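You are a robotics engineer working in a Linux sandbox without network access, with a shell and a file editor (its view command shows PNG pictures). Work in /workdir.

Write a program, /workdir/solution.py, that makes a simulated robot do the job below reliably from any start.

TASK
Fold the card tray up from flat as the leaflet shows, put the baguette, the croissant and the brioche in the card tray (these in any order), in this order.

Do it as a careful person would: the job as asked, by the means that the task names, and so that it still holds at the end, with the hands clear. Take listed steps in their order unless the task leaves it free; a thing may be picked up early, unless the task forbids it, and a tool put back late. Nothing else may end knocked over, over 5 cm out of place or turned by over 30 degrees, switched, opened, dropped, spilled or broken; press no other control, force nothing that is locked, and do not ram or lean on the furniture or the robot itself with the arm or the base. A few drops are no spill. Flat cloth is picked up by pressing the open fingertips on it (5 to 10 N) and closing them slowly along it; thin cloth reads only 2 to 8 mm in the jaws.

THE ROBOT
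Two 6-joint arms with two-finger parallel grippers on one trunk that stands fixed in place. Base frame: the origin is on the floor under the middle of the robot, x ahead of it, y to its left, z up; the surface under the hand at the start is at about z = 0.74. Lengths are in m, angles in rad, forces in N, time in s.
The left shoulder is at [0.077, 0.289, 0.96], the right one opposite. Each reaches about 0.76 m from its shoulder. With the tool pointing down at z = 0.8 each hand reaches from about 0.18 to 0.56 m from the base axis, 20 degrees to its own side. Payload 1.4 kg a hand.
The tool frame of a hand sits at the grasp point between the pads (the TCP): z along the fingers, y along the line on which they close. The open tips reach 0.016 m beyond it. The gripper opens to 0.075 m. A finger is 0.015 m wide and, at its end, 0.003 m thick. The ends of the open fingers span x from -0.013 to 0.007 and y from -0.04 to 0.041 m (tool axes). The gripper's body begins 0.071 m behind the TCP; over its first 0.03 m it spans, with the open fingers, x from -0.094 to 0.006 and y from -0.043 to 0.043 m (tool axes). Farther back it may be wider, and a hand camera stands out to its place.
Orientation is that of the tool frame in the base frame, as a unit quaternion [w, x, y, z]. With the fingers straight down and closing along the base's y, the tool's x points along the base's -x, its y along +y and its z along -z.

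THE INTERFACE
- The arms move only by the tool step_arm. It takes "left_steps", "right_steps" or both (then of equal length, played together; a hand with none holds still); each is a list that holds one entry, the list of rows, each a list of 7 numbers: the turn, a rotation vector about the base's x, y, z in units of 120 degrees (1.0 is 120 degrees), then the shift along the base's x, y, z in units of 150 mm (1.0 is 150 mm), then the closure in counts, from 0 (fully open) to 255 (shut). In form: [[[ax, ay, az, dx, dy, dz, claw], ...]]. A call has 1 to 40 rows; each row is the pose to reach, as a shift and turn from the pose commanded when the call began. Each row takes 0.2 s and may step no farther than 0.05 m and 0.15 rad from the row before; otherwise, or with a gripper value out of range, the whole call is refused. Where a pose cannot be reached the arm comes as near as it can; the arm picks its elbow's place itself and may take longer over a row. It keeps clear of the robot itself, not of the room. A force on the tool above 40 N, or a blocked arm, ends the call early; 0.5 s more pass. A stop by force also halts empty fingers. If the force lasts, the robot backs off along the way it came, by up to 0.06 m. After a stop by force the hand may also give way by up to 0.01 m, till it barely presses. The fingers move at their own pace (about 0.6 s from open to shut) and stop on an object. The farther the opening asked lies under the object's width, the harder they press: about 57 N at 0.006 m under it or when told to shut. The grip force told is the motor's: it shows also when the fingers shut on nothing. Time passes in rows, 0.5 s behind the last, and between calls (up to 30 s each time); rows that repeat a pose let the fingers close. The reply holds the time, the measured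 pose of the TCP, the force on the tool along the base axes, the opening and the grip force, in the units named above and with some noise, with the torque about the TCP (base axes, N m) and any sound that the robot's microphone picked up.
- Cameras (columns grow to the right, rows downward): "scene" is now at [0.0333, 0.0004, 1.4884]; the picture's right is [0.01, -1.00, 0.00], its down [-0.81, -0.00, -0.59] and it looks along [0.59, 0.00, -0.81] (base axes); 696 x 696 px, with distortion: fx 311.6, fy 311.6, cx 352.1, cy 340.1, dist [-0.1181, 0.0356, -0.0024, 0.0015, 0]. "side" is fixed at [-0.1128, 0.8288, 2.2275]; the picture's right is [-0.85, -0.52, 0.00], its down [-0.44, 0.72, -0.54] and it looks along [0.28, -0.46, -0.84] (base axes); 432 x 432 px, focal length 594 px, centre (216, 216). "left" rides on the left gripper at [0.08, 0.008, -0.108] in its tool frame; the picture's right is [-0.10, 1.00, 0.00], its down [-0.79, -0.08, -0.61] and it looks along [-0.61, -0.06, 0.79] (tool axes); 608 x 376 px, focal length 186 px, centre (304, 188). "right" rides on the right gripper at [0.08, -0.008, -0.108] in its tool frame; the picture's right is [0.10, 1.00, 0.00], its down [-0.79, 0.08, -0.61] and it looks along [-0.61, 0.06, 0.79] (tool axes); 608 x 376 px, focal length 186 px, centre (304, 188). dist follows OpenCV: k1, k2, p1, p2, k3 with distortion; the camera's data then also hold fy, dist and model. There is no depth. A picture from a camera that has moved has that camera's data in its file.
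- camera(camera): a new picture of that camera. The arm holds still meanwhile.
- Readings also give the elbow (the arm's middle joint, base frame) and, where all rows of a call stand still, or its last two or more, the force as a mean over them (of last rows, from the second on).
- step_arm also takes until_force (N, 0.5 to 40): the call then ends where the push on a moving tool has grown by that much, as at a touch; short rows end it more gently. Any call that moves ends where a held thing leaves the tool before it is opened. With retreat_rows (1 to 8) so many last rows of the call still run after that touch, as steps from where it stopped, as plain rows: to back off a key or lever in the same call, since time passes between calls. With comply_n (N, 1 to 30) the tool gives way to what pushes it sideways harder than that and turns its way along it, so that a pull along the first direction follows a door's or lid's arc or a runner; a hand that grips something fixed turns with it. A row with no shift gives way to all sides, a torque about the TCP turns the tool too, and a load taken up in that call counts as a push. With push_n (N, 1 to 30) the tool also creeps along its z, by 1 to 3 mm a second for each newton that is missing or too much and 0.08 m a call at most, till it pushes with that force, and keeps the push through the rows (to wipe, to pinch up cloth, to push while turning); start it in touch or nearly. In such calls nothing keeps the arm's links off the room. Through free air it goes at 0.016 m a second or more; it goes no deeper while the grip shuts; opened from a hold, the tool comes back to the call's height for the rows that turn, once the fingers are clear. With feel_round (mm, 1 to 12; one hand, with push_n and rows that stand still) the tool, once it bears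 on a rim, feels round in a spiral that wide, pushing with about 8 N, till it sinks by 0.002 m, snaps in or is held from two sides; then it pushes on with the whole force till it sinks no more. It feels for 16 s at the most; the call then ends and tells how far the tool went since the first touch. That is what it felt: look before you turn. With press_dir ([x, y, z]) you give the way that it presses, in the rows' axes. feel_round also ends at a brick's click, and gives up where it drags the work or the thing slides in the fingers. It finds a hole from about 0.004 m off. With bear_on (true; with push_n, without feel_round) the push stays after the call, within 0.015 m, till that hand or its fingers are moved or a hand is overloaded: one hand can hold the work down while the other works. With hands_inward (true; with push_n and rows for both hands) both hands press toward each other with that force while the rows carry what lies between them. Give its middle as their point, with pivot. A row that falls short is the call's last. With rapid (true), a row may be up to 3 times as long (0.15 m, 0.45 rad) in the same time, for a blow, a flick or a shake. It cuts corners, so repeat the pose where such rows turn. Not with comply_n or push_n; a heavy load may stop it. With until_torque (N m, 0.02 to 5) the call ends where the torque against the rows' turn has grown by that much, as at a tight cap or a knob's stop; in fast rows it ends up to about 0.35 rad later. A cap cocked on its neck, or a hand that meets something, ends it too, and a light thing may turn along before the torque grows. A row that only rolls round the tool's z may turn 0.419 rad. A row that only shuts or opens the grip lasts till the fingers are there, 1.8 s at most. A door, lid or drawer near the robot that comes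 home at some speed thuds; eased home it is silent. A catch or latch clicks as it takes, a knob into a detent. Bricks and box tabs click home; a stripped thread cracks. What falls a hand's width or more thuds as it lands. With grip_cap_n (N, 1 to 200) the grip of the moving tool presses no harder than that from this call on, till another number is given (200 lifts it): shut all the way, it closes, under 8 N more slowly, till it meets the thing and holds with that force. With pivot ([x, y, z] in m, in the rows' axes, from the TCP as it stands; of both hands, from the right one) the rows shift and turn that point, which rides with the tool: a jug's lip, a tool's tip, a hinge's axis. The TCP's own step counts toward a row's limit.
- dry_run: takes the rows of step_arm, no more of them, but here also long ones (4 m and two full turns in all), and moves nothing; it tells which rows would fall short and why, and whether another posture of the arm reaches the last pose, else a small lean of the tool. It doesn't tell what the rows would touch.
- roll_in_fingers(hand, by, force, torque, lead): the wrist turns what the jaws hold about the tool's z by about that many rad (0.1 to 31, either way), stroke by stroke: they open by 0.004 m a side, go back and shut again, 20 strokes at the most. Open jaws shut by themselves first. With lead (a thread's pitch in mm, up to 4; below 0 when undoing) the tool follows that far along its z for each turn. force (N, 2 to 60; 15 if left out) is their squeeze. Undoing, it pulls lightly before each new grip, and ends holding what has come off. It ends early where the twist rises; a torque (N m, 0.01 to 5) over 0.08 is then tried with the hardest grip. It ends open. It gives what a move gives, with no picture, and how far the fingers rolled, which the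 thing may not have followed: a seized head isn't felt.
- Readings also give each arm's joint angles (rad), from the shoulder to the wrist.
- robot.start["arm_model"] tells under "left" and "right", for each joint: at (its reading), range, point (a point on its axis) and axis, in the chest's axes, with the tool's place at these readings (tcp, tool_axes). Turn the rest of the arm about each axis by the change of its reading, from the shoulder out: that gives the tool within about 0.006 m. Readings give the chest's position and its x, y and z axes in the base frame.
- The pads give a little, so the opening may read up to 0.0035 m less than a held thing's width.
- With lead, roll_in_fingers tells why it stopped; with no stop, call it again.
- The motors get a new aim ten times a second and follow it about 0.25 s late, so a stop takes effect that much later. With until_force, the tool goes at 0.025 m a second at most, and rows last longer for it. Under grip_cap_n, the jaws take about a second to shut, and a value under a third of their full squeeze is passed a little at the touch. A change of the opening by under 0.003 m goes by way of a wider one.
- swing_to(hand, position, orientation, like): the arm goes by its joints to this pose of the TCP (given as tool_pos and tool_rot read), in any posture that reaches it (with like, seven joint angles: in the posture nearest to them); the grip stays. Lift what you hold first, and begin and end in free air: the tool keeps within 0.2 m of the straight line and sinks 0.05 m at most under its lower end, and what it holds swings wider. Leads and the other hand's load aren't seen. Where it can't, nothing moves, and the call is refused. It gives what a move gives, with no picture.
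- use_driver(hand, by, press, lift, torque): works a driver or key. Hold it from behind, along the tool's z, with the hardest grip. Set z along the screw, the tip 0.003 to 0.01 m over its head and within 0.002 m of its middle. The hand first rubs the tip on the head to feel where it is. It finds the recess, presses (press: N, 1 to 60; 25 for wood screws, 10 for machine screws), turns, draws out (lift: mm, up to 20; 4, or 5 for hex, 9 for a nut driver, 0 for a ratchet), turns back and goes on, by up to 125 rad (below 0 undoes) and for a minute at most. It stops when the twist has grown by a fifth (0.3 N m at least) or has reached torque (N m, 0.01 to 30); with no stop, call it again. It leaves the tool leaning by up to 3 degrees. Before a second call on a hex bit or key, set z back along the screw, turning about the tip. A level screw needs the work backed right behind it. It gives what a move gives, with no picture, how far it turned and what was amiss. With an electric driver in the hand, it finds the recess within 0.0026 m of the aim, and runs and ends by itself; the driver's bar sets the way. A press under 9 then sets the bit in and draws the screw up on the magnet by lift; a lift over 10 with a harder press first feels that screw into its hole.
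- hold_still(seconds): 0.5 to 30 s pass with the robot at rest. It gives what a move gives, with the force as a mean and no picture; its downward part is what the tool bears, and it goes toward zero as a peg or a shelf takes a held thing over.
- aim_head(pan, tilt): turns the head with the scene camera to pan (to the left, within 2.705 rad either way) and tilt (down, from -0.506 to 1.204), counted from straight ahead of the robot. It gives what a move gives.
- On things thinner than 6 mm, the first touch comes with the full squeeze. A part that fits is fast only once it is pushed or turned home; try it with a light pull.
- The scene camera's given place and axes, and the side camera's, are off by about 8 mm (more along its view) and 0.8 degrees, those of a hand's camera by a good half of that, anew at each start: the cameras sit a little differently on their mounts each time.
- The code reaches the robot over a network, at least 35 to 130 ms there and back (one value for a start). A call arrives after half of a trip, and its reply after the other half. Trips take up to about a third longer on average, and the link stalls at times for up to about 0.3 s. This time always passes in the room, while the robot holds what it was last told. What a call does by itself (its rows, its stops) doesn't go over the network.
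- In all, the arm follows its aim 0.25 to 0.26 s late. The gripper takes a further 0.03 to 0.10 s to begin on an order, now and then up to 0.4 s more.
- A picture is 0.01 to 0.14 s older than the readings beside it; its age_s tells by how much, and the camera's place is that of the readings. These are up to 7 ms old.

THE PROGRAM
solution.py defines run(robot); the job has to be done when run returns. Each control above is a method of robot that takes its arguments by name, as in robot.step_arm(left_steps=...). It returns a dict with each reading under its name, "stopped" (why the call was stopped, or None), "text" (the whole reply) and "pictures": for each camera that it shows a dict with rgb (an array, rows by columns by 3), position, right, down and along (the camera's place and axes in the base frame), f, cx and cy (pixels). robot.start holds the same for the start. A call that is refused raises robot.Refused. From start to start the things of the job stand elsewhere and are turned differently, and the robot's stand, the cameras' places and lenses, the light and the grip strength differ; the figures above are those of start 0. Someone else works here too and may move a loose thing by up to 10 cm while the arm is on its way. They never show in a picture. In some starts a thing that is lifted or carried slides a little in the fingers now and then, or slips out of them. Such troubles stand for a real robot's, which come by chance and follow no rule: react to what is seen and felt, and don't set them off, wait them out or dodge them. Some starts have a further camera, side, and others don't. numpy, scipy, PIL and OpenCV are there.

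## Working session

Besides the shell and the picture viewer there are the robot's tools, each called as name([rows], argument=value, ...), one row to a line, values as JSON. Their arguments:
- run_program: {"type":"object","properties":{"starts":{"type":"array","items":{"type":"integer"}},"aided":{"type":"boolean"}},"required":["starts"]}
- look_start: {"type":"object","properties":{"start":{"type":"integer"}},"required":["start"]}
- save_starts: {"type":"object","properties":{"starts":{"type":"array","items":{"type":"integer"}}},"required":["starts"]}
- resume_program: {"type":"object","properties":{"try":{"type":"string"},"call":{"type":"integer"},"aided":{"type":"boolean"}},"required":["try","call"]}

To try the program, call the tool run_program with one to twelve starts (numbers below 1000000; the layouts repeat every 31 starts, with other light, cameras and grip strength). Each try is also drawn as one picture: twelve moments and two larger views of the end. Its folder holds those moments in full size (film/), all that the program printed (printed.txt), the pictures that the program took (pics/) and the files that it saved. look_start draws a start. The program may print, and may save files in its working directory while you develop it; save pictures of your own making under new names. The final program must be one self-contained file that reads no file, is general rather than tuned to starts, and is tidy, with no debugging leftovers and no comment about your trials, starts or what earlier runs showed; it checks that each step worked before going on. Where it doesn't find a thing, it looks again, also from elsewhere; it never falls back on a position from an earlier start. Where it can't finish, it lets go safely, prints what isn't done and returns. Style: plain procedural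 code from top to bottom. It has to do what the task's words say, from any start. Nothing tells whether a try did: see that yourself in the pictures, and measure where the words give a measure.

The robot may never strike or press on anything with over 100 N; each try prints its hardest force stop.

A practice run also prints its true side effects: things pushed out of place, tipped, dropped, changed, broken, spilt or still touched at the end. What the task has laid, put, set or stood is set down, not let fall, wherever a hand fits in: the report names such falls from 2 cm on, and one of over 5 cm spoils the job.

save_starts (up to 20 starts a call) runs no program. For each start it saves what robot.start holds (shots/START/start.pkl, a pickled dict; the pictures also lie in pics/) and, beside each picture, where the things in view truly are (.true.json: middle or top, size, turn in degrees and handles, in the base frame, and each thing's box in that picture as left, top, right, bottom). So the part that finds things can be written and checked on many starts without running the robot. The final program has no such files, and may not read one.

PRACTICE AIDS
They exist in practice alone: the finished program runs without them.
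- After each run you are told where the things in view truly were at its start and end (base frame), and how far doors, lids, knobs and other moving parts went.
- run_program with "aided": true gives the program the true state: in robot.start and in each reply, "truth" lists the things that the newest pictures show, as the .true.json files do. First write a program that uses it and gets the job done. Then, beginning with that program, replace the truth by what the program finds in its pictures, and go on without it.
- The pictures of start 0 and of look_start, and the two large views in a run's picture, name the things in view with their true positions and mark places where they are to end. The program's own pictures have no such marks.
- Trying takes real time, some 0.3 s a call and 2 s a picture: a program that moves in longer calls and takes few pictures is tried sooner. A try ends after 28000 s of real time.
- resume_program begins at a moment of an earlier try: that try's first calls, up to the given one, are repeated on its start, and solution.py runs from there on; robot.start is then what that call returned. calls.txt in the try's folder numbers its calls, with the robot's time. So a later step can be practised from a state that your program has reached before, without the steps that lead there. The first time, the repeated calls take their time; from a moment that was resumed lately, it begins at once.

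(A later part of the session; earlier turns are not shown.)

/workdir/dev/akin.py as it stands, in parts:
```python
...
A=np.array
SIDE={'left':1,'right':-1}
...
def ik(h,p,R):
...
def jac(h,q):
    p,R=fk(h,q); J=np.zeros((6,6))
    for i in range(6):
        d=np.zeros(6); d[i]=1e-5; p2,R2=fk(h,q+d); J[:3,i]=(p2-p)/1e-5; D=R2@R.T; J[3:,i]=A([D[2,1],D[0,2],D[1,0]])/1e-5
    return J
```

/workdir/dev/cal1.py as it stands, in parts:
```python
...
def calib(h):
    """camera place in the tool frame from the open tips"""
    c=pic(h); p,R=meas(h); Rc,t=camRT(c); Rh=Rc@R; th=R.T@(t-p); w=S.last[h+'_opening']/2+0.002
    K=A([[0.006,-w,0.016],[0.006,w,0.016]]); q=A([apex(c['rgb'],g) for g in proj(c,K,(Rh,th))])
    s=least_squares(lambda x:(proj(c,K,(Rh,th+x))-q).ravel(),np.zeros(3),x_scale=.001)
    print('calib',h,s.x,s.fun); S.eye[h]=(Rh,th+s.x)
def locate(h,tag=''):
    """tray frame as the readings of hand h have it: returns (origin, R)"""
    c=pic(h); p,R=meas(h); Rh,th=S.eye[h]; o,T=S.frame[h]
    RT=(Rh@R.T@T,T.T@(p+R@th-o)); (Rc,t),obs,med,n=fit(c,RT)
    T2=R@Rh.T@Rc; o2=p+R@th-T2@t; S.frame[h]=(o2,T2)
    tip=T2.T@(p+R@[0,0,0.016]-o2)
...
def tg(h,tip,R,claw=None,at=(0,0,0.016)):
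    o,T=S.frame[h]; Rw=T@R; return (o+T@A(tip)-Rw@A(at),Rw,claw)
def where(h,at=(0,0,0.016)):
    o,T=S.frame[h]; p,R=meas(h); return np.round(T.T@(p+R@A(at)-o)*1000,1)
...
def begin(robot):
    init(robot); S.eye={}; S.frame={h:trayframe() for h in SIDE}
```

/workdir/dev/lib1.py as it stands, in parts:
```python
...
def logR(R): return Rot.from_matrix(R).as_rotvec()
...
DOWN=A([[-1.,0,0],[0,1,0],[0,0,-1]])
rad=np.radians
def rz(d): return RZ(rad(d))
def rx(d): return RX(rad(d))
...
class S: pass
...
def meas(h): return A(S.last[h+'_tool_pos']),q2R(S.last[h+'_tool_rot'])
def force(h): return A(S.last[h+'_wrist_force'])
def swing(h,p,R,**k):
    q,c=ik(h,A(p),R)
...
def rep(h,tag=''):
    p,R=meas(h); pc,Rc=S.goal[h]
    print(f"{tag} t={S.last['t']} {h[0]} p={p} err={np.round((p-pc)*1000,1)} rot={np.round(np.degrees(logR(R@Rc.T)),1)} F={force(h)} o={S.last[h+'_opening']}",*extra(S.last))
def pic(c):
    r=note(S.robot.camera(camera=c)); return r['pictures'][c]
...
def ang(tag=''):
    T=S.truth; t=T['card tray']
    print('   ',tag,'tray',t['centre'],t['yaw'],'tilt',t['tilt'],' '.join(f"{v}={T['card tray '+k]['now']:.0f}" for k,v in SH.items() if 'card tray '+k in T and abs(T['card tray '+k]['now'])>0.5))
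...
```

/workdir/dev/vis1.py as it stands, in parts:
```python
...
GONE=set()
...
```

run_program(starts=[20], aided=true)

```text
start 20: the program ran to its end; ended at 93 s after 66 calls; force stops 0; side effects: card tray is still touched; picture: runs/023_start20/film.png
truly, at the start (base frame, m): card tray middle [0.389, 0.123, 0.741], turned -83.0 degrees; baguette middle [0.581, -0.311, 0.77], turned 173.0 degrees; card tray inside top [0.393, 0.123, 0.742], turned -83.0 degrees; croissant middle [0.407, -0.291, 0.771], turned 173.0 degrees; brioche middle [0.499, -0.271, 0.78], turned 173.0 degrees; card tray front wall middle [0.279, 0.109, 0.741], turned to 0.0 degrees (shut 90.0, open 0.0); card tray right front ear middle [0.3, -0.038, 0.741], turned to 0.0 degrees (shut 90.0, open 0.0); wooden bread board middle [0.494, -0.301, 0.746], turned 173.0 degrees; card tray right outer wall middle [0.406, -0.009, 0.741], turned to 0.0 degrees (shut 90.0, open 0.0); card tray right wall top middle [0.409, -0.033, 0.741], turned to 0.0 degrees (shut 90.0, open 0.0); card tray right inner wall middle [0.412, -0.057, 0.741], turned to 0.0 degrees (shut 90.0, open 0.0); card tray left front ear middle [0.262, 0.256, 0.741], turned to 0.0 degrees (shut 90.0, open 0.0); card tray left outer wall middle [0.372, 0.255, 0.741], turned to 0.0 degrees (shut 90.0, open 0.0); card tray left wall top middle [0.369, 0.279, 0.741], turned to 0.0 degrees (shut 90.0, open 0.0); card tray back wall middle [0.499, 0.137, 0.741], turned to 0.0 degrees (shut 90.0, open 0.0); card tray right back ear middle [0.516, -0.01, 0.741], turned to 0.0 degrees (shut 90.0, open 0.0)
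truly, at the end (base frame, m): card tray middle [0.388, 0.126, 0.741], turned -82.0 degrees; baguette middle [0.581, -0.311, 0.77], turned 173.0 degrees; card tray inside top [0.392, 0.127, 0.742], turned -82.0 degrees; croissant middle [0.407, -0.291, 0.771], turned 173.0 degrees; brioche middle [0.499, -0.271, 0.78], turned 173.0 degrees; card tray right outer wall middle [0.407, -0.005, 0.741], turned to 0.5 degrees (shut 90.0, open 0.0); card tray front wall middle [0.278, 0.11, 0.741], turned to 1.2 degrees (shut 90.0, open 0.0); card tray right wall top middle [0.41, -0.03, 0.741], turned to -0.0 degrees (shut 90.0, open 0.0); card tray back wall middle [0.497, 0.142, 0.741], turned to 0.0 degrees (shut 90.0, open 0.0); card tray right inner wall middle [0.414, -0.053, 0.742], turned to -0.0 degrees (shut 90.0, open 0.0); card tray right front ear middle [0.301, -0.036, 0.742], turned to 0.5 degrees (shut 90.0, open 0.0); card tray right back ear middle [0.517, -0.005, 0.741], turned to 0.5 degrees (shut 90.0, open 0.0); card tray left outer wall middle [0.369, 0.258, 0.741], turned to 0.0 degrees (shut 90.0, open 0.0); card tray left front ear middle [0.259, 0.257, 0.742], turned to 0.1 degrees (shut 90.0, open 0.0); card tray left wall top middle [0.365, 0.282, 0.741], turned to 0.0 degrees (shut 90.0, open 0.0); card tray left inner wall middle [0.362, 0.306, 0.741], turned to -0.0 degrees (shut 90.0, open 0.0)
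truly, parts that move: card tray front wall turns from 90 (shut) to 0 (open) degrees: 0 at the start, 0 to 1.3 on the way, 1.2 at the end; card tray right front ear turns from 90 (shut) to 0 (open) degrees: 0 at the start, 0 to 0.5 on the way, 0.5 at the end; card tray right outer wall turns from 90 (shut) to 0 (open) degrees: 0 at the start, 0 to 0.6 on the way, 0.5 at the end; card tray right wall top turns from 90 (shut) to 0 (open) degrees: 0 at the start, 0 to 0 on the way, -0 at the end; card tray right inner wall turns from 90 (shut) to 0 (open) degrees: 0 at the start, 0 to 0 on the way, -0 at the end; card tray left front ear turns from 90 (shut) to 0 (open) degrees: 0 at the start, 0 to 0.1 on the way, 0.1 at the end; card tray left outer wall turns from 90 (shut) to 0 (open) degrees: 0 at the start, 0 to 0.3 on the way, 0 at the end; card tray left wall top turns from 90 (shut) to 0 (open) degrees: 0 at the start, 0 to 0 on the way, 0 at the end
calib left [ 0.001   0.0004 -0.004 ] [-0.0104 -0.1207  0.01    0.1169]
  locate  l 148 0.08 o [0.3888 0.1242 0.7411] rot [ 0.9 -0.1 10.1] tip [-29.1   1.4 120.4]
hold t=12.7 r p=[0.3907 0.078  0.75  ] err=[-3.2 -5.  -5.3] rot=[-0.6  0.8  0.6] F=[-3.2 -5.  22.5] o=0.0
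  locate  l 78 0.05 o [0.3894 0.1172 0.7399] rot [ 0.6  0.4 10. ] tip [141.5  57.7  33.4]
  locate  l 66 0.05 o [0.3902 0.1151 0.7401] rot [ 0.5  0.  10.1] tip [140.2  50.9   6.7]
   push [129.1  51.6  -0.5] [11.2  0.1  4.6] 0.0
   lifted [119.8  57.4   9.4] [14.8  1.3 -2.7] 11.5
   let go [135.9  51.   15.2] [-9.   2.8  1.8] 0.0
   low [134.2  73.    0.3] [ 7.2 -4.  -0.5] 0.0
   upright [69.  80.4 23.6] [ 6.6 -1.1 -0.8] 0.0
   140 [45.  81.6  9.7] [ 5.5 -1.6 -3.2] 0.0
   160 [46.1 80.7  2.1] [ 2.9 -0.9  1.4] 0.0
   168 [46.3 80.4  1.6] [0.  1.1 2.1] 0.0
   done [104.   74.   77.9] [ 0.9  0.4 -2.5] 0.0
  locate  l 32 0.06 o [0.3822 0.1323 0.7341] rot [-1.6 -0.3 12.8] tip [-139.    40.6   36.9]
  locate  l 30 0.06 o [0.3847 0.1278 0.7334] rot [-1.7 -0.1 12.7] tip [-148.3   63.     8.9]
   push [-143.2   63.8    8.9] [-12.5  -0.6  13.5] 0.2
   lifted [-84.2  38.5  35.6] [-0.9 -0.2 -3.2] 0.7
   let go [-137.1   54.9   11.6] [1.  1.  3.2] 0.7
   low [-137.3   57.2    9.3] [-0.1 -4.6  6.6] 0.7
   upright [-73.8  69.   34.3] [-3.5  1.5  1.3] 1.3
   140 [-55.1  70.   21.5] [-3.8  0.5  2. ] 1.3
   160 [-54.9  72.7  11.1] [-5.5  1.2  3.6] 1.3
   168 [-55.1  72.7  10.8] [-4.4  1.5  6.3] 1.3
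   done [-100.    73.6   81. ] [ 0.5  0.  -2.9] 1.3
     tray [0.388, 0.126, 0.741] -82.0 tilt 0 F=1 Ro=1
  locate  l 16 0.46 o [0.4263 0.1178 0.7189] rot [-0.6 -4.9 15. ] tip [120.8 170.3  83.4]
   beside [101.7 157.2  28.4] 0.0745 0.2 0.1
   90 [ 35.8 109.6  25.8] 0.0745 0.0 0.0
   140 [57.4 69.8 30.4] 0.0745 0.0 0.0
   176 [84.1 59.9 29.4] 0.009 0.0 0.0
   pinch [86.5 59.2 28. ] 0.0 0.0 0.0
   done [56.3 69.9 76.2] 0.0601 0.0 0.0
  locate  l 3 0.07 o [0.4254 0.0886 0.7296] rot [ 2.9  0.3 20.1] tip [-123.6  199.7   42.6]
   beside [-103.   154.1   27.1] 0.0742 0.1 1.2
   90 [-38.  109.2  28.2] 0.0742 0.1 1.2
   140 [-54.3  69.6  28.8] 0.0742 0.1 1.2
   176 [-85.8  60.7  27.9] 0.0079 0.1 1.2
   pinch [-87.3  58.3  28. ] 0.0 0.1 1.2
   done [-54.2  67.4  79.1] 0.0601 0.1 1.2
    end tray [0.388, 0.126, 0.741] -82.0 tilt 0 F=1
```

```bash
cd /workdir; ls; ls dev runs; cat mk.sh; cat dev/akin.py dev/lib1.py
```

```text
__pycache__
dev
last.sh
mk.sh
pics
runs
shots
solution.py
start0
v
dev:
akin.py
cal1.py
e1.py
e10.py
e11.py
e12.py
e13.py
e14.py
e2.py
e3.py
e4.py
e5.py
e6.py
e7.py
e8.py
e9.py
fitk.py
fits.pkl
kin.py
lay.py
lib0.py
lib1.py
m1.py
mont.py
t1.py
t2.py
vis0.py
vis1.py

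runs:
003_start0
004_start1
005_start1
005_start20
006_start1
007_start1
008_start1
009_start1
010_start1
011_start5
012_start1
013_start1
014_start1
015_start1
016_start1
017_start1
018_start1
018_start20
019_start1
020_start1
021_start1
022_start20
023_start20
#!/bin/sh
cd /workdir; cat "$@" > solution.py; python3 -m py_compile solution.py
import numpy as np
from scipy.spatial.transform import Rotation as Rot
A=np.array
SIDE={'left':1,'right':-1}
UPPER,FORE,FORE_OFF,WRIST=0.264,0.245,0.0603,0.0739
TCP_OFF=A([0.044,0,0.1662])
LOW=A([-2.583,-1.535,0.035,-1.535,0.035,-2.059]); HIGH=A([3.019,2.059,3.054,1.535,3.106,2.059])
def RX(a): c,s=np.cos(a),np.sin(a); return A([[1,0,0],[0,c,-s],[0,s,c]])
def RY(a): c,s=np.cos(a),np.sin(a); return A([[c,0,s],[0,1,0],[-s,0,c]])
def RZ(a): c,s=np.cos(a),np.sin(a); return A([[c,-s,0],[s,c,0],[0,0,1]])
def fk(h,q,chain=False):
    s=SIDE[h]; R=RZ(-s*q[0]); pts=[A([0.06,s*0.3,0.9595])+R@[0.02,0,0]]
    R=R@RY(q[1]); pts.append(pts[-1]+R@[0,0,UPPER])
    R=R@RY(q[2]); pts.append(pts[-1]+R@[-FORE_OFF,0,FORE])
    R=R@RY(q[3]); pts.append(pts[-1]+R@[0,0,WRIST])
    R=R@RX(-s*(q[4]-np.pi/2))@RZ(-s*q[5]); p=pts[-1]+R@TCP_OFF
    return (p,R,pts) if chain else (p,R)
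def ik(h,p,R):
    s=SIDE[h]; w=p-R@TCP_OFF-[0.06,s*0.3,0.9595]
    az=np.arctan2(w[1],w[0]); L=RZ(-az)@R
    pitch=np.arctan2(L[0,2],L[2,2])%(2*np.pi); yaw=-np.arcsin(np.clip(L[1,2],-1,1))
    K=RX(-yaw)@RY(-pitch)@L; roll=np.arctan2(K[1,0],K[0,0])
    r=np.hypot(w[0],w[1])-0.02-WRIST*np.sin(pitch); z=w[2]-WRIST*np.cos(pitch)
    L2=np.hypot(FORE,FORE_OFF); c=(r*r+z*z-UPPER**2-L2**2)/(2*UPPER*L2)
    bend=np.arccos(np.clip(c,-1,1)); q2=np.arctan2(r,z)-np.arctan2(L2*np.sin(bend),UPPER+L2*np.cos(bend))
    q3=bend+np.arctan2(FORE_OFF,FORE)
    return A([-s*az,q2,q3,pitch-q2-q3,np.pi/2-s*yaw,-s*roll]),c
def jac(h,q):
    p,R=fk(h,q); J=np.zeros((6,6))
    for i in range(6):
        d=np.zeros(6); d[i]=1e-5; p2,R2=fk(h,q+d); J[:3,i]=(p2-p)/1e-5; D=R2@R.T; J[3:,i]=A([D[2,1],D[0,2],D[1,0]])/1e-5
    return J
import pickle, cv2
np.set_printoptions(precision=4,suppress=True,linewidth=200)
def q2R(q): return Rot.from_quat([q[1],q[2],q[3],q[0]]).as_matrix()
def R2q(R):
    q=Rot.from_matrix(R).as_quat(); return [float(q[3]),float(q[0]),float(q[1]),float(q[2])]
def logR(R): return Rot.from_matrix(R).as_rotvec()
def expR(v): return Rot.from_rotvec(v).as_matrix()
DOWN=A([[-1.,0,0],[0,1,0],[0,0,-1]])
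rad=np.radians
def rz(d): return RZ(rad(d))
def rx(d): return RX(rad(d))
def ry(d): return RY(rad(d))
PLAY=A([7,19,16,17,14,13])*1e-3
class S: pass
def init(robot):
    S.robot=robot; S.last=robot.start; S.cmd={}; S.claw={}; S.goal={}; S.truth={}; S.push={}; S.F={}; S.log=[]
    for h in ('left','right'):
        S.cmd[h]=meas(h); S.goal[h]=meas(h); S.claw[h]=int(np.clip(round(255*(1-S.last[h+'_opening']/0.075)),0,255))
    note(robot.start)
def note(r):
    for t in r.get('truth',[]): S.truth[t['name']]=t
    if 'left_tool_pos' in r: S.last=r
    return r
def meas(h): return A(S.last[h+'_tool_pos']),q2R(S.last[h+'_tool_rot'])
def force(h): return A(S.last[h+'_wrist_force'])
def swing(h,p,R,**k):
    q,c=ik(h,A(p),R)
    r=note(S.robot.swing_to(hand=h,position=[float(x) for x in p],orientation=R2q(R),like=[float(x) for x in np.insert(q,2,0)],**k)); S.cmd[h]=S.goal[h]=(A(p,float),R); S.push[h]=0; S.F[h]=np.zeros(3); return r
def sample(h,pts,step,rstep,least,F):
    p,R=S.goal[h]; c=S.claw[h]; out=[]; f=S.F.get(h,np.zeros(3))
    for pt in pts:
        q=p if pt[0] is None else A(pt[0],float); Q=R if len(pt)<2 or pt[1] is None else pt[1]
        c2=c if len(pt)<3 or pt[2] is None else pt[2]
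        rv=logR(Q@R.T)
        n=max(least,int(np.ceil(np.linalg.norm(q-p)/step-1e-6)),int(np.ceil(np.linalg.norm(rv)/rstep-1e-6)))
        f2=S.frame[h][1]@A(pt[3] if len(pt)>3 else F,float)
        for i in range(1,n+1): out.append((p+(q-p)*i/n,expR(rv*i/n)@R,c2,f+(f2-f)*i/n))
        p,R,c,f=q,Q,c2,f2
    return out
STIFF=A([80,80,80,15,12,10.])
def compensate(h,rows,gain):
    q=ik(h,*(S.prev if np.any(S.F.get(h,0)) else meas(h)))[0]; qc=ik(h,*S.cmd[h])[0]-S.push.get(h,0); out=[]; d=PLAY*gain
    for p,R,c,F in rows:
        S.F[h]=F; qd,cc=ik(h,p,R)
        if abs(cc)>1 or (qd<LOW).any() or (qd>HIGH).any(): print('  !! out of reach',h,p,qd,cc)
        up=qd>q+3e-4; dn=qd<q-3e-4
        qc=np.where(up,qd+d,np.where(dn,qd-d,np.clip(qc,qd-d,qd+d))); q=np.where(up|dn,qd,q)
        J=jac(h,qd); S.push[h]=(J[:3].T@F+J[3:].T@np.cross(R@[0,0,0.016],F))/STIFF
        out.append(fk(h,qc+S.push[h])+(c,))
    return out
def go(h,pts,step=0.02,rstep=0.08,gain=0.9,F=(0,0,0),n=1,**k):
    S.prev=S.goal[h]; rows=sample(h,pts,step,rstep,n,F); S.goal[h]=rows[-1][:2]
    rows=compensate(h,rows,gain); fine=[]; p,R=S.cmd[h]
    for q,Q,c in rows:
        rv=logR(Q@R.T); n=int(max(np.linalg.norm(q-p)/0.048,np.linalg.norm(rv)/0.145))+1
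        fine+=[(p+(q-p)*i/n,expR(rv*i/n)@R,c) for i in range(1,n+1)]; p,R=q,Q
    rows=fine
    while rows:
        part,rows=rows[:40],rows[40:]
        p0,R0=S.cmd[h]
        enc=[[float(x) for x in list(logR(R@R0.T)/rad(120))+list((p-p0)/0.15)]+[int(c)] for p,R,c in part]
        r=note(S.robot.step_arm(**{h+'_steps':[enc]},**k))
        S.cmd[h]=part[-1][:2]; S.claw[h]=part[-1][2]
        S.log.append((h,ik(h,*S.cmd[h])[0],ik(h,*meas(h))[0],force(h),A(r[h+'_wrist_torque']),r['stopped']))
        if extra(r) and not r['stopped']: print('  NOTE',*extra(r))
        if r['stopped']:
            S.cmd[h]=S.goal[h]=meas(h); print('  STOP',r['stopped']); break
    return r
def extra(r):
    std=('t:','left_','right_','chest','head pan','left joints allow','right joints allow')
    return [l for l in r['text'].split('\n') if not l.startswith(std)]
def rep(h,tag=''):
    p,R=meas(h); pc,Rc=S.goal[h]
    print(f"{tag} t={S.last['t']} {h[0]} p={p} err={np.round((p-pc)*1000,1)} rot={np.round(np.degrees(logR(R@Rc.T)),1)} F={force(h)} o={S.last[h+'_opening']}",*extra(S.last))
def pic(c):
    r=note(S.robot.camera(camera=c)); return r['pictures'][c]
SH={'front wall':'F','back wall':'B','right front ear':'RFe','right back ear':'RBe','left front ear':'LFe','left back ear':'LBe','right outer wall':'Ro','right wall top':'Rt','right inner wall':'Ri','left outer wall':'Lo','left wall top':'Lt','left inner wall':'Li'}
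def ang(tag=''):
    T=S.truth; t=T['card tray']
    print('   ',tag,'tray',t['centre'],t['yaw'],'tilt',t['tilt'],' '.join(f"{v}={T['card tray '+k]['now']:.0f}" for k,v in SH.items() if 'card tray '+k in T and abs(T['card tray '+k]['now'])>0.5))
def trayframe():
    t=S.truth['card tray']; y=(t['yaw']+180)%180-90
    return A(t['centre']),rz(y)
```

```bash
cd /workdir; cat dev/vis0.py dev/vis1.py dev/cal1.py dev/m1.py dev/mont.py
```

```text
import numpy as np,cv2
A=np.array
def camRT(c):
    R=A([c['right'],c['down'],c['along']],float); U,_,V=np.linalg.svd(R); return U@V,A(c['position'],float)
def proj(c,P,RT=None):
    R,t=RT or camRT(c); X=(A(P)-t)@R.T; x=X[...,0]/X[...,2]; y=X[...,1]/X[...,2]
    if 'dist' in c:
        k1,k2,p1,p2,k3=c['dist']; r2=x*x+y*y; g=1+r2*(k1+r2*(k2+r2*k3))
        x,y=x*g+2*p1*x*y+p2*(r2+2*x*x),y*g+p1*(r2+2*y*y)+2*p2*x*y
    return np.stack([c['cx']+c['f']*x,c['cy']+c.get('fy',c['f'])*y],-1)
from scipy.optimize import least_squares
from scipy.spatial.transform import Rotation as Rot
from scipy.ndimage import map_coordinates
# tray frame: x = short axis (v), y = long axis (u), z up, origin in the middle of the base's mid-plane
G=dict(wall=0.1327,ear0=0.1311,ear1=0.1271,earu1=0.1681,earv2=0.1152,earu=0.1933,flap=0.2026,flapv=0.0839)
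def edges(g):
    E=[]
    for a in (1,-1):
        E.append(((a*g['wall'],-0.106),(a*g['wall'],0.106),(a,0)))
        for b in (1,-1):
            E.append(((a*g['ear0'],b*0.112),(a*g['ear1'],b*g['earu1']),(a,0)))
            E.append(((a*g['ear1'],b*g['earu1']),(a*g['earv2'],b*g['earu']),(a,b*.3)))
            E.append(((a*g['earv2'],b*g['earu']),(a*0.095,b*g['earu']),(0,b)))
            E.append(((a*g['flapv'],b*0.192),(a*g['flapv'],b*g['flap']),(a,0)))
            E.append(((a*g['flapv'],b*g['flap']),(a*0.068,b*g['flap']),(0,b)))
        E.append(((-0.026,a*g['flap']),(0.026,a*g['flap']),(0,a)))
    return E
def samples(g,counts=None):
    P=[];N=[];D=[]
    for k,(a,b,n) in enumerate(edges(g)):
        a0,b0,_=edges(G)[k]; m=max(2,int(np.linalg.norm(A(a0)-b0)/0.005)); a=A(a);b=A(b)
        d=(b-a)/np.linalg.norm(b-a); nn=A([-d[1],d[0]]); nn*=np.sign(nn@n)
        for t in (np.arange(m)+.5)/m: P.append([*(a+(b-a)*t),0.001]); N.append([*nn,0]); D.append([*d,0])
    return A(P),A(N),A(D)
def cardness(rgb):
    f=rgb.astype(np.float32); return f[...,2]-0.45*f[...,0]
def find_edges(c,img,P,N,D,RT,rng):
    p=proj(c,P,RT); d=proj(c,P+D*0.002,RT)-p; d/=np.linalg.norm(d,axis=1,keepdims=True); n=np.c_[-d[:,1],d[:,0]]
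    n*=np.sign(np.sum(n*(proj(c,P+N*0.002,RT)-p),1))[:,None]
    s=np.arange(-rng-2,rng+2.01,0.5); X=p[:,None]+s[None,:,None]*n[:,None]
    v=sum(map_coordinates(img,[X[...,1]+k*d[:,1:],X[...,0]+k*d[:,:1]],order=1,cval=np.nan) for k in(-1,0,1))/3
    R=c['rgb'][...,0].astype(np.float32)-c['rgb'][...,2]
    w=map_coordinates(R,[X[...,1],X[...,0]],order=1,cval=np.nan)
    g=v[:,:-4]-v[:,4:]; g=np.where(np.roll(w,-3,1)[:,4:]>20,g,0); g=np.nan_to_num(g); k=np.clip(g.argmax(1),1,g.shape[1]-2); i=np.arange(len(k))
    a,b,cc=g[i,k-1],g[i,k],g[i,k+1]; off=s[k+2]+0.25*np.clip((a-cc)/np.minimum(a-2*b+cc,-1e-6),-2,2)
    z=((P-RT[1])@RT[0].T)[:,2]
    ok=(b>15)&(z>0.03)
    return p+off[:,None]*n,n,ok
def fit(c,RT,g=G,ranges=(22,14,8,4,2.5)):
    img=cardness(c['rgb']); P,N,D=samples(g); R,t=RT; k=KEEP(P); P,N,D=P[k],N[k],D[k]
    for rng in ranges:
        q,n,ok=find_edges(c,img,P,N,D,(R,t),rng)
        def f(x): return np.r_[np.sum((proj(c,P[ok],(R@Rot.from_rotvec(x[:3]).as_matrix(),t+x[3:]))-q[ok])*n[ok],1),x[:3]*3,x[3:]*30]
        s=least_squares(f,np.zeros(6),loss='cauchy',f_scale=max(rng/6,.5),x_scale=[.01]*3+[.002]*3)
        R=R@Rot.from_rotvec(s.x[:3]).as_matrix(); t=t+s.x[3:]
    r=s.fun[:-6]
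    return (R,t),(q,n,ok),np.median(abs(r)),(abs(r)<1).sum()

GONE=set()
def KEEP(P): return A([not(('B' in GONE and p[0]>0.089) or ('F' in GONE and p[0]<-0.089) or (1 in GONE and p[1]>0.11 and abs(p[0])<0.089) or (-1 in GONE and p[1]<-0.11 and abs(p[0])<0.089)) for p in P])
def apex(rgb,guess):
    x0,y0=int(guess[0])-25,int(guess[1])-25
    g=cv2.resize(rgb[y0:y0+55,x0:x0+50].max(2).astype(np.float32),None,fx=6,fy=6,interpolation=cv2.INTER_CUBIC)
    thr=(np.percentile(g[-40:],10)+np.percentile(g[:90],50))/2
    n,lab=cv2.connectedComponents((g<thr).astype(np.uint8)); k=np.bincount(lab[-3][lab[-3]>0]).argmax()
    ys,xs=np.nonzero(lab==k); top=ys.min(); m=ys<top+9
    return A([x0+(xs[m].mean()+.5)/6-.5,y0+(top+.5)/6-.5])
def calib(h):
    """camera place in the tool frame from the open tips"""
    c=pic(h); p,R=meas(h); Rc,t=camRT(c); Rh=Rc@R; th=R.T@(t-p); w=S.last[h+'_opening']/2+0.002
    K=A([[0.006,-w,0.016],[0.006,w,0.016]]); q=A([apex(c['rgb'],g) for g in proj(c,K,(Rh,th))])
    s=least_squares(lambda x:(proj(c,K,(Rh,th+x))-q).ravel(),np.zeros(3),x_scale=.001)
    print('calib',h,s.x,s.fun); S.eye[h]=(Rh,th+s.x)
def locate(h,tag=''):
    """tray frame as the readings of hand h have it: returns (origin, R)"""
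    c=pic(h); p,R=meas(h); Rh,th=S.eye[h]; o,T=S.frame[h]
    RT=(Rh@R.T@T,T.T@(p+R@th-o)); (Rc,t),obs,med,n=fit(c,RT)
    T2=R@Rh.T@Rc; o2=p+R@th-T2@t; S.frame[h]=(o2,T2)
    tip=T2.T@(p+R@[0,0,0.016]-o2)
    if tag is not None: print('  locate',tag,h[0],n,round(med,2),'o',o2,'rot',np.round(np.degrees(logR(T2)),1),'tip',np.round(tip*1000,1))
def W(h,v,u,z): o,T=S.frame[h]; return o+T@[v,u,z]
def tg(h,tip,R,claw=None,at=(0,0,0.016)):
    o,T=S.frame[h]; Rw=T@R; return (o+T@A(tip)-Rw@A(at),Rw,claw)
def where(h,at=(0,0,0.016)):
    o,T=S.frame[h]; p,R=meas(h); return np.round(T.T@(p+R@A(at)-o)*1000,1)
def cl(w): return int(round(255*(1-w/0.075)))
def begin(robot):
    init(robot); S.eye={}; S.frame={h:trayframe() for h in SIDE}
def now(n): return S.truth['card tray '+n]['now']
UP=A([0,0,1.]); TIP=(0.001,0,0.016)
def hold(h):
    s=SIDE[h]; R=rx(-s*40)@DOWN; hp=A([0,s*0.03,0])
    swing(h,*tg(h,hp+[0,s*0.02,0.1],R)[:2]); go(h,[tg(h,hp+[0,0,0.012],R,255)]); go(h,[tg(h,hp+[0,0,0.002],R,255)],F=(0,0,-20),n=5); rep(h,'hold')
def wall(h,sv):
    name='back wall' if sv>0 else 'front wall'; n=A([sv,0,0.]); R=rz(-90)@DOWN; H,L=0.0885,0.0442; at=(0.001,sv*-0.0025,0.016)
    def P(u,d,z,fn=0,fz=0): return tg(h,n*(H+d)+[0,u,z],R,255,at)+(n*fn+UP*fz,)
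    def st(tag): print('  ',tag,where(h,at),force(h),now(name))
    u=0.05
    go(h,[P(u,L+0.01,0.08)]); go(h,[P(u,L+0.008,0.03)]); locate(h)
    go(h,[P(u,L+0.006,0.006)]); locate(h)
    go(h,[P(u,L+0.005,-0.001,0,-2.5)],n=3); go(h,[P(u,L,-0.001,-8,-2.5)],n=5); st('push')
    arc=lambda a,N,f:P(u,L*np.cos(rad(a)),L*np.sin(rad(a))-0.001,-N*np.cos(rad(a))-f*np.sin(rad(a)),-N*np.sin(rad(a))+f*np.cos(rad(a)))
    go(h,[arc(a,8,min(3,0.5+a/6)) for a in [0,1,2,3,4,6,8,10,13,16,20,25,30,35,40,45,50]]); st('lifted')
    go(h,[arc(30,2,0),P(u,L+0.006,0.012)],n=2); st('let go')
    u=0.075
    go(h,[P(u,L+0.006,0.004)]); st('low')
    go(h,[P(u,0.043,0.003,-5,0),P(u,0.039,0.012,-6,2),P(u,0.031,0.021,-5,1),P(u,0.015,0.027,-3,0),P(u,0,0.032,-3,0)],step=0.004); st('upright')
    for angs in ([100,110,120,130,140],[150,160],[168]):
        go(h,[P(u,0.032*np.cos(rad(a)),0.032*np.sin(rad(a))+0.002,-3*np.sin(rad(a)),3*np.cos(rad(a))) for a in angs]); st(angs[-1])
    go(h,[P(u,0.032*np.cos(rad(a)),0.032*np.sin(rad(a))+0.002) for a in (150,130,110,90)]+[P(u,0.015,0.035),P(u,0.015,0.08)]); st('done'); GONE.add('B' if sv>0 else 'F')
def ear(h,sv):
    su=SIDE[h]; name=h+(' back ear' if sv>0 else ' front ear'); wn='back wall' if sv>0 else 'front wall'
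    R=rx(-su*15)@rz(-90*su)@DOWN; s=-np.sign(R[0,1]*sv); r=0.05; z=0.028
    def P(a,w=0.074,dz=0,r=r):
        return tg(h,[sv*(0.0885-r*np.sin(rad(a))),su*(0.1084+r*np.cos(rad(a))),z+dz],R,cl(w),(0.001,s*(w/2+0.001),0.016))
    def st(tag): print('  ',tag,where(h,(0.001,s*(S.last[h+'_opening']/2+0.001),0.016)),S.last[h+'_opening'],now(name),now(wn))
    go(h,[P(-20,dz=0.05)]); locate(h); go(h,[P(-20)]); st('beside'); pic(h)
    go(h,[P(a) for a in range(-10,91,10)]); st(90)
    go(h,[P(a) for a in range(100,141,10)]); st(140); pic(h)
    go(h,[P(150,0.05),P(160,0.034),P(170,0.018),P(176,0.008)],n=2); st(176)
    go(h,[P(177,0.0)],n=2); st('pinch'); pic(h)
    go(h,[P(160,0.034),P(140,0.06)],n=2); go(h,[P(140,0.06,0.05)]); st('done')
def run(robot):
    begin(robot); h='left'
    swing('right',[0.25,-0.4,0.95],DOWN)
    swing(h,*tg(h,[-0.03,0,0.12],DOWN)[:2]); go(h,[(None,None,0)]*2); calib(h); locate(h)
    go(h,[tg(h,[0.05,0.12,0.1],rz(-90)@DOWN,255)])
    hold('right')
    wall(h,1); wall(h,-1); pic('scene'); ang()
    ear(h,1); ear(h,-1); pic('scene'); pic(h); ang('end')
    pickle.dump(S.log,open('log.pkl','wb'))
import sys,glob,cv2,numpy as np
# usage: mont.py run cam first count x0 y0 w h scale cols
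run=sys.argv[1]; run=sorted(glob.glob('/workdir/runs/*'))[-1] if run=='-' else glob.glob(f'/workdir/runs/{run}*')[0]
cam=sys.argv[2]; a,n,x0,y0,w,h=map(int,sys.argv[3:9]); sc=float(sys.argv[9]); cols=int(sys.argv[10])
fs=sorted(glob.glob(f'{run}/pics/*_{cam}.png'),key=lambda f:int(f.split('/')[-1].split('_')[0]))[a:]; fs=fs[:n]; ims=[]
for f in fs:
    im=cv2.resize(cv2.imread(f)[y0:y0+h,x0:x0+w],None,fx=sc,fy=sc,interpolation=cv2.INTER_CUBIC); cv2.putText(im,f.split('/')[-1][:-4],(3,14),0,.5,(0,0,255),1); ims.append(im)
while len(ims)%cols: ims.append(ims[0]*0)
cv2.imwrite('/workdir/v/a.png',np.vstack([np.hstack(ims[i:i+cols]) for i in range(0,len(ims),cols)]))
```

View /workdir/start0/pics/000_scene.png

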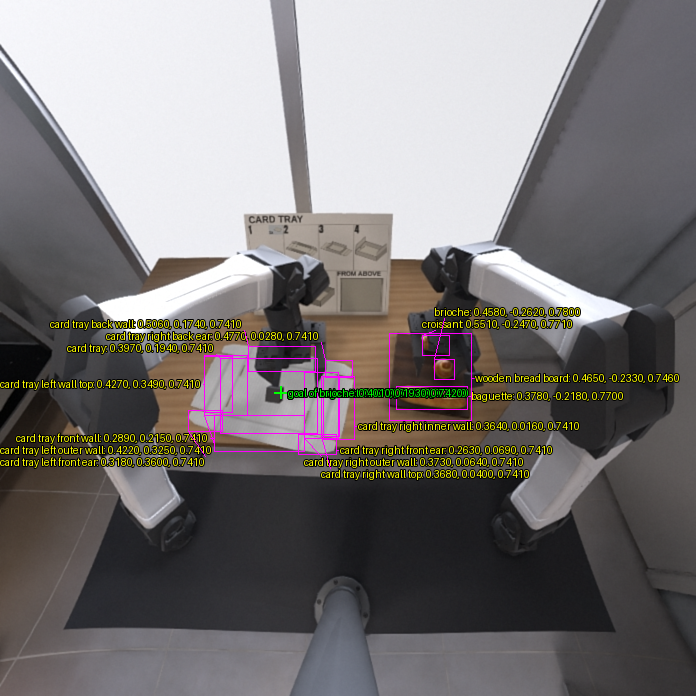

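```bash
cd /workdir; cat runs/023_start20/printed.txt | head -60; cat > dev/fitk2.py <<'E'
import pickle,sys,numpy as np
exec(open('dev/akin.py').read())
np.set_printoptions(precision=2,suppress=True,linewidth=200)
L=pickle.load(open('runs/023_start20/log.pkl','rb'))
for i,(h,qc,qm,F,T,st) in enumerate(L[:22]):
    J=jac(h,qm); tau=J[:3].T@F+J[3:].T@T
    print(i,h[0],np.round((qc-qm)*1000),-tau,F)
E
python3 dev/fitk2.py; tail -3 runs/023_start20/calls.txt | cut -c1-200
```

```text
calib left [ 0.001   0.0004 -0.004 ] [-0.0104 -0.1207  0.01    0.1169]
  locate  l 148 0.08 o [0.3888 0.1242 0.7411] rot [ 0.9 -0.1 10.1] tip [-29.1   1.4 120.4]
hold t=12.7 r p=[0.3907 0.078  0.75  ] err=[-3.2 -5.  -5.3] rot=[-0.6  0.8  0.6] F=[-3.2 -5.  22.5] o=0.0
  locate  l 78 0.05 o [0.3894 0.1172 0.7399] rot [ 0.6  0.4 10. ] tip [141.5  57.7  33.4]
  locate  l 66 0.05 o [0.3902 0.1151 0.7401] rot [ 0.5  0.  10.1] tip [140.2  50.9   6.7]
   push [129.1  51.6  -0.5] [11.2  0.1  4.6] 0.0
   lifted [119.8  57.4   9.4] [14.8  1.3 -2.7] 11.5
   let go [135.9  51.   15.2] [-9.   2.8  1.8] 0.0
   low [134.2  73.    0.3] [ 7.2 -4.  -0.5] 0.0
   upright [69.  80.4 23.6] [ 6.6 -1.1 -0.8] 0.0
   140 [45.  81.6  9.7] [ 5.5 -1.6 -3.2] 0.0
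   160 [46.1 80.7  2.1] [ 2.9 -0.9  1.4] 0.0
   168 [46.3 80.4  1.6] [0.  1.1 2.1] 0.0
   done [104.   74.   77.9] [ 0.9  0.4 -2.5] 0.0
  locate  l 32 0.06 o [0.3822 0.1323 0.7341] rot [-1.6 -0.3 12.8] tip [-139.    40.6   36.9]
  locate  l 30 0.06 o [0.3847 0.1278 0.7334] rot [-1.7 -0.1 12.7] tip [-148.3   63.     8.9]
   push [-143.2   63.8    8.9] [-12.5  -0.6  13.5] 0.2
   lifted [-84.2  38.5  35.6] [-0.9 -0.2 -3.2] 0.7
   let go [-137.1   54.9   11.6] [1.  1.  3.2] 0.7
   low [-137.3   57.2    9.3] [-0.1 -4.6  6.6] 0.7
   upright [-73.8  69.   34.3] [-3.5  1.5  1.3] 1.3
   140 [-55.1  70.   21.5] [-3.8  0.5  2. ] 1.3
   160 [-54.9  72.7  11.1] [-5.5  1.2  3.6] 1.3
   168 [-55.1  72.7  10.8] [-4.4  1.5  6.3] 1.3
   done [-100.    73.6   81. ] [ 0.5  0.  -2.9] 1.3
     tray [0.388, 0.126, 0.741] -82.0 tilt 0 F=1 Ro=1
  locate  l 16 0.46 o [0.4263 0.1178 0.7189] rot [-0.6 -4.9 15. ] tip [120.8 170.3  83.4]
   beside [101.7 157.2  28.4] 0.0745 0.2 0.1
   90 [ 35.8 109.6  25.8] 0.0745 0.0 0.0
   140 [57.4 69.8 30.4] 0.0745 0.0 0.0
   176 [84.1 59.9 29.4] 0.009 0.0 0.0
   pinch [86.5 59.2 28. ] 0.0 0.0 0.0
   done [56.3 69.9 76.2] 0.0601 0.0 0.0
  locate  l 3 0.07 o [0.4254 0.0886 0.7296] rot [ 2.9  0.3 20.1] tip [-123.6  199.7   42.6]
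   beside [-103.   154.1   27.1] 0.0742 0.1 1.2
   90 [-38.  109.2  28.2] 0.0742 0.1 1.2
   140 [-54.3  69.6  28.8] 0.0742 0.1 1.2
   176 [-85.8  60.7  27.9] 0.0079 0.1 1.2
   pinch [-87.3  58.3  28. ] 0.0 0.1 1.2
   done [-54.2  67.4  79.1] 0.0601 0.1 1.2
    end tray [0.388, 0.126, 0.741] -82.0 tilt 0 F=1
0 l [  6.  17. -12. -15. -12. -10.] [ 0.28 -0.61 -1.85 -1.34 -0.25  0.15] [-4.4  3.5 -0.4]
1 l [-10. -25.  13. -10.   4. -23.] [-0.76  0.47  1.84  1.33  0.31  0.15] [ 5.2 -3.  -0.2]
2 r [  7.  23. -25. -19.   9.  10.] [-0.51 -0.59 -1.84 -1.25  0.42  0.11] [-4.9 -4.3  1.5]
3 r [ 11. 127.  50.  28. 185. -50.] [ 0.58  9.59  3.72 -0.11  2.29 -0.46] [-3.2 -5.  22.5]
4 l [  7.  26. -20.  30.  -7.   9.] [ 0.64 -1.36 -2.4  -2.01 -0.13 -0.3 ] [-7.9  3.2 -0.8]
5 l [  8.  27.  -1. -14.  15.  -3.] [ 0.01  0.87  0.32 -0.19 -0.04 -0.07] [-0.4  0.   2.2]
6 l [ 8. 32. -7. -1. -7.  9.] [ 0.11  0.55  0.16 -0.17 -0.17  0.04] [-0.2  0.4  1.5]
7 l [  6.  36.  12. -23.  -2.  10.] [ 0.03  3.11  2.14  0.56 -0.2   0.14] [ 2.9 -0.6  5.6]
8 l [ 22.  20.  43.  95. -63.  27.] [ 1.25  4.21  4.47  2.43 -0.77  0.53] [11.2  0.1  4.6]
9 l [ 35. -21.  31. 148. -74.  39.] [ 2.21  1.49  4.01  3.33 -0.87  0.62] [14.8  1.3 -2.7]
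10 l [ -9.  26. -19.   2.  10.  -7.] [ 0.34 -1.   -2.6  -2.34  0.05 -0.43] [-9.   2.8  1.8]
11 l [-11. -23.  10. -18.  -4. -12.] [-1.14  1.35  2.52  1.88  0.32  0.26] [ 7.2 -4.  -0.5]
12 l [  5. -30.  14. -14.  -2.   8.] [ 0.17  0.86  2.18  1.57 -0.16  0.31] [ 6.6 -1.1 -0.8]
13 l [  5. -31.  10. -16.  -2.   8.] [-0.1  -0.07  1.6   1.45  0.05  0.29] [ 5.5 -1.6 -3.2]
14 l [  8.  10.   9. -12.   2.   8.] [-0.06  1.07  1.37  0.63 -0.09  0.14] [ 2.9 -0.9  1.4]
15 l [  8.  16.  15. -29.   4.   7.] [ 0.37  0.63  0.16 -0.21 -0.22  0.04] [0.  1.1 2.1]
16 l [  2. -23. -13.  20.   7.  10.] [ 0.21 -0.91 -0.31  0.25  0.06  0.08] [ 0.9  0.4 -2.5]
17 l [  8. -21.  13. -12.  -1.  21.] [ 0.14  0.25  1.24  0.86 -0.18  0.17] [ 3.3 -2.  -0.7]
18 l [ -9.  13.   9. -25.   8. -10.] [-0.11  0.48  0.4  -0.02  0.14 -0.1 ] [-0.3 -0.8  2. ]
19 l [-11.  16.  19. -65. -18.  12.] [-0.46  2.55  1.81 -0.12  0.12  0.05] [-0.1 -2.2 11.3]
20 l [  -7.   47.   -3. -119.  -21.  -15.] [-0.38  2.39 -0.72 -1.98  0.08 -0.27] [-5.6  2.4 16.9]
21 l [ -26.   30.  -23. -173.   92.  -48.] [-1.89  1.14 -2.31 -2.53  1.39 -0.56] [-12.5  -0.6  13.5]
64 92.8 s step_arm
65 92.9 s camera
66 93.0 s camera
```

```bash
cd /workdir; cat > dev/e15.py <<'E'
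def now(n): return S.truth['card tray '+n]['now']
UP=A([0,0,1.]); TIP=(0.001,0,0.016)
def hold(h):
    s=SIDE[h]; R=rx(-s*40)@DOWN; hp=A([0,s*0.03,0])
    swing(h,*tg(h,hp+[0,s*0.02,0.1],R)[:2]); go(h,[tg(h,hp+[0,0,0.012],R,255)]); go(h,[tg(h,hp+[0,0,0.002],R,255)],F=(0,0,-20),n=5); rep(h,'hold')
def seen(h,at):
    keep=S.frame[h]; locate(h,None); w=where(h,at); o,T=S.frame[h]; d=np.degrees(logR(keep[1]@T.T)); S.frame[h]=keep; return w,np.round(d,1)
def wall(h,sv):
    name='back wall' if sv>0 else 'front wall'; n=A([sv,0,0.]); R=rz(-90)@DOWN; H,L=0.0885,0.0442; at=(0.001,sv*-0.0025,0.016)
    def P(u,d,z,fn=0,fz=0): return tg(h,n*(H+d)+[0,u,z],R,255,at)+(n*fn+UP*fz,)
    def st(tag,look=0):
        dq=np.round((ik(h,*S.cmd[h])[0]-ik(h,*meas(h))[0])*1000).astype(int)
        print(tag,where(h,at),force(h),dq,now(name),*(seen(h,at) if look else ()))
    u=0.05
    go(h,[P(u,L+0.01,0.08)]); go(h,[P(u,L+0.008,0.03)]); locate(h)
    go(h,[P(u,L+0.006,0.006)]); locate(h); GONE.add('B')
    go(h,[P(u,L+0.005,-0.001,0,-2.5)],n=3); st('down',1)
    for f in (2,4,6,8): go(h,[P(u,L,-0.001,-f,-2.5)],n=2); st(f'push{f}',f%4==0)
    a=0; fz=-1
    for i in range(22):
        go(h,[P(u,L*np.cos(rad(a)),L*np.sin(rad(a)),-8*np.cos(rad(a)),fz)],n=2); 
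        z=where(h,at)[2]/1000; a2=np.degrees(np.arcsin(np.clip((z+.001)/L,0,1)))
        st(f'a{a:.0f} fz{fz:.1f}',i%3==2)
        if a2<a+3: fz+=1
        elif a2>a+8: fz-=1
        a=max(a,a2)
        if a>50: break
def run(robot):
    begin(robot); h='left'
    swing('right',[0.25,-0.4,0.95],DOWN)
    swing(h,*tg(h,[-0.03,0,0.12],DOWN)[:2]); go(h,[(None,None,0)]*2); calib(h); locate(h)
    go(h,[tg(h,[0.05,0.12,0.1],rz(-90)@DOWN,255)])
    hold('right')
    wall(h,1); pic('scene'); ang()
E
./mk.sh dev/akin.py dev/lib1.py dev/vis0.py dev/vis1.py dev/cal1.py dev/e15.py
```

```text
(no output)
```

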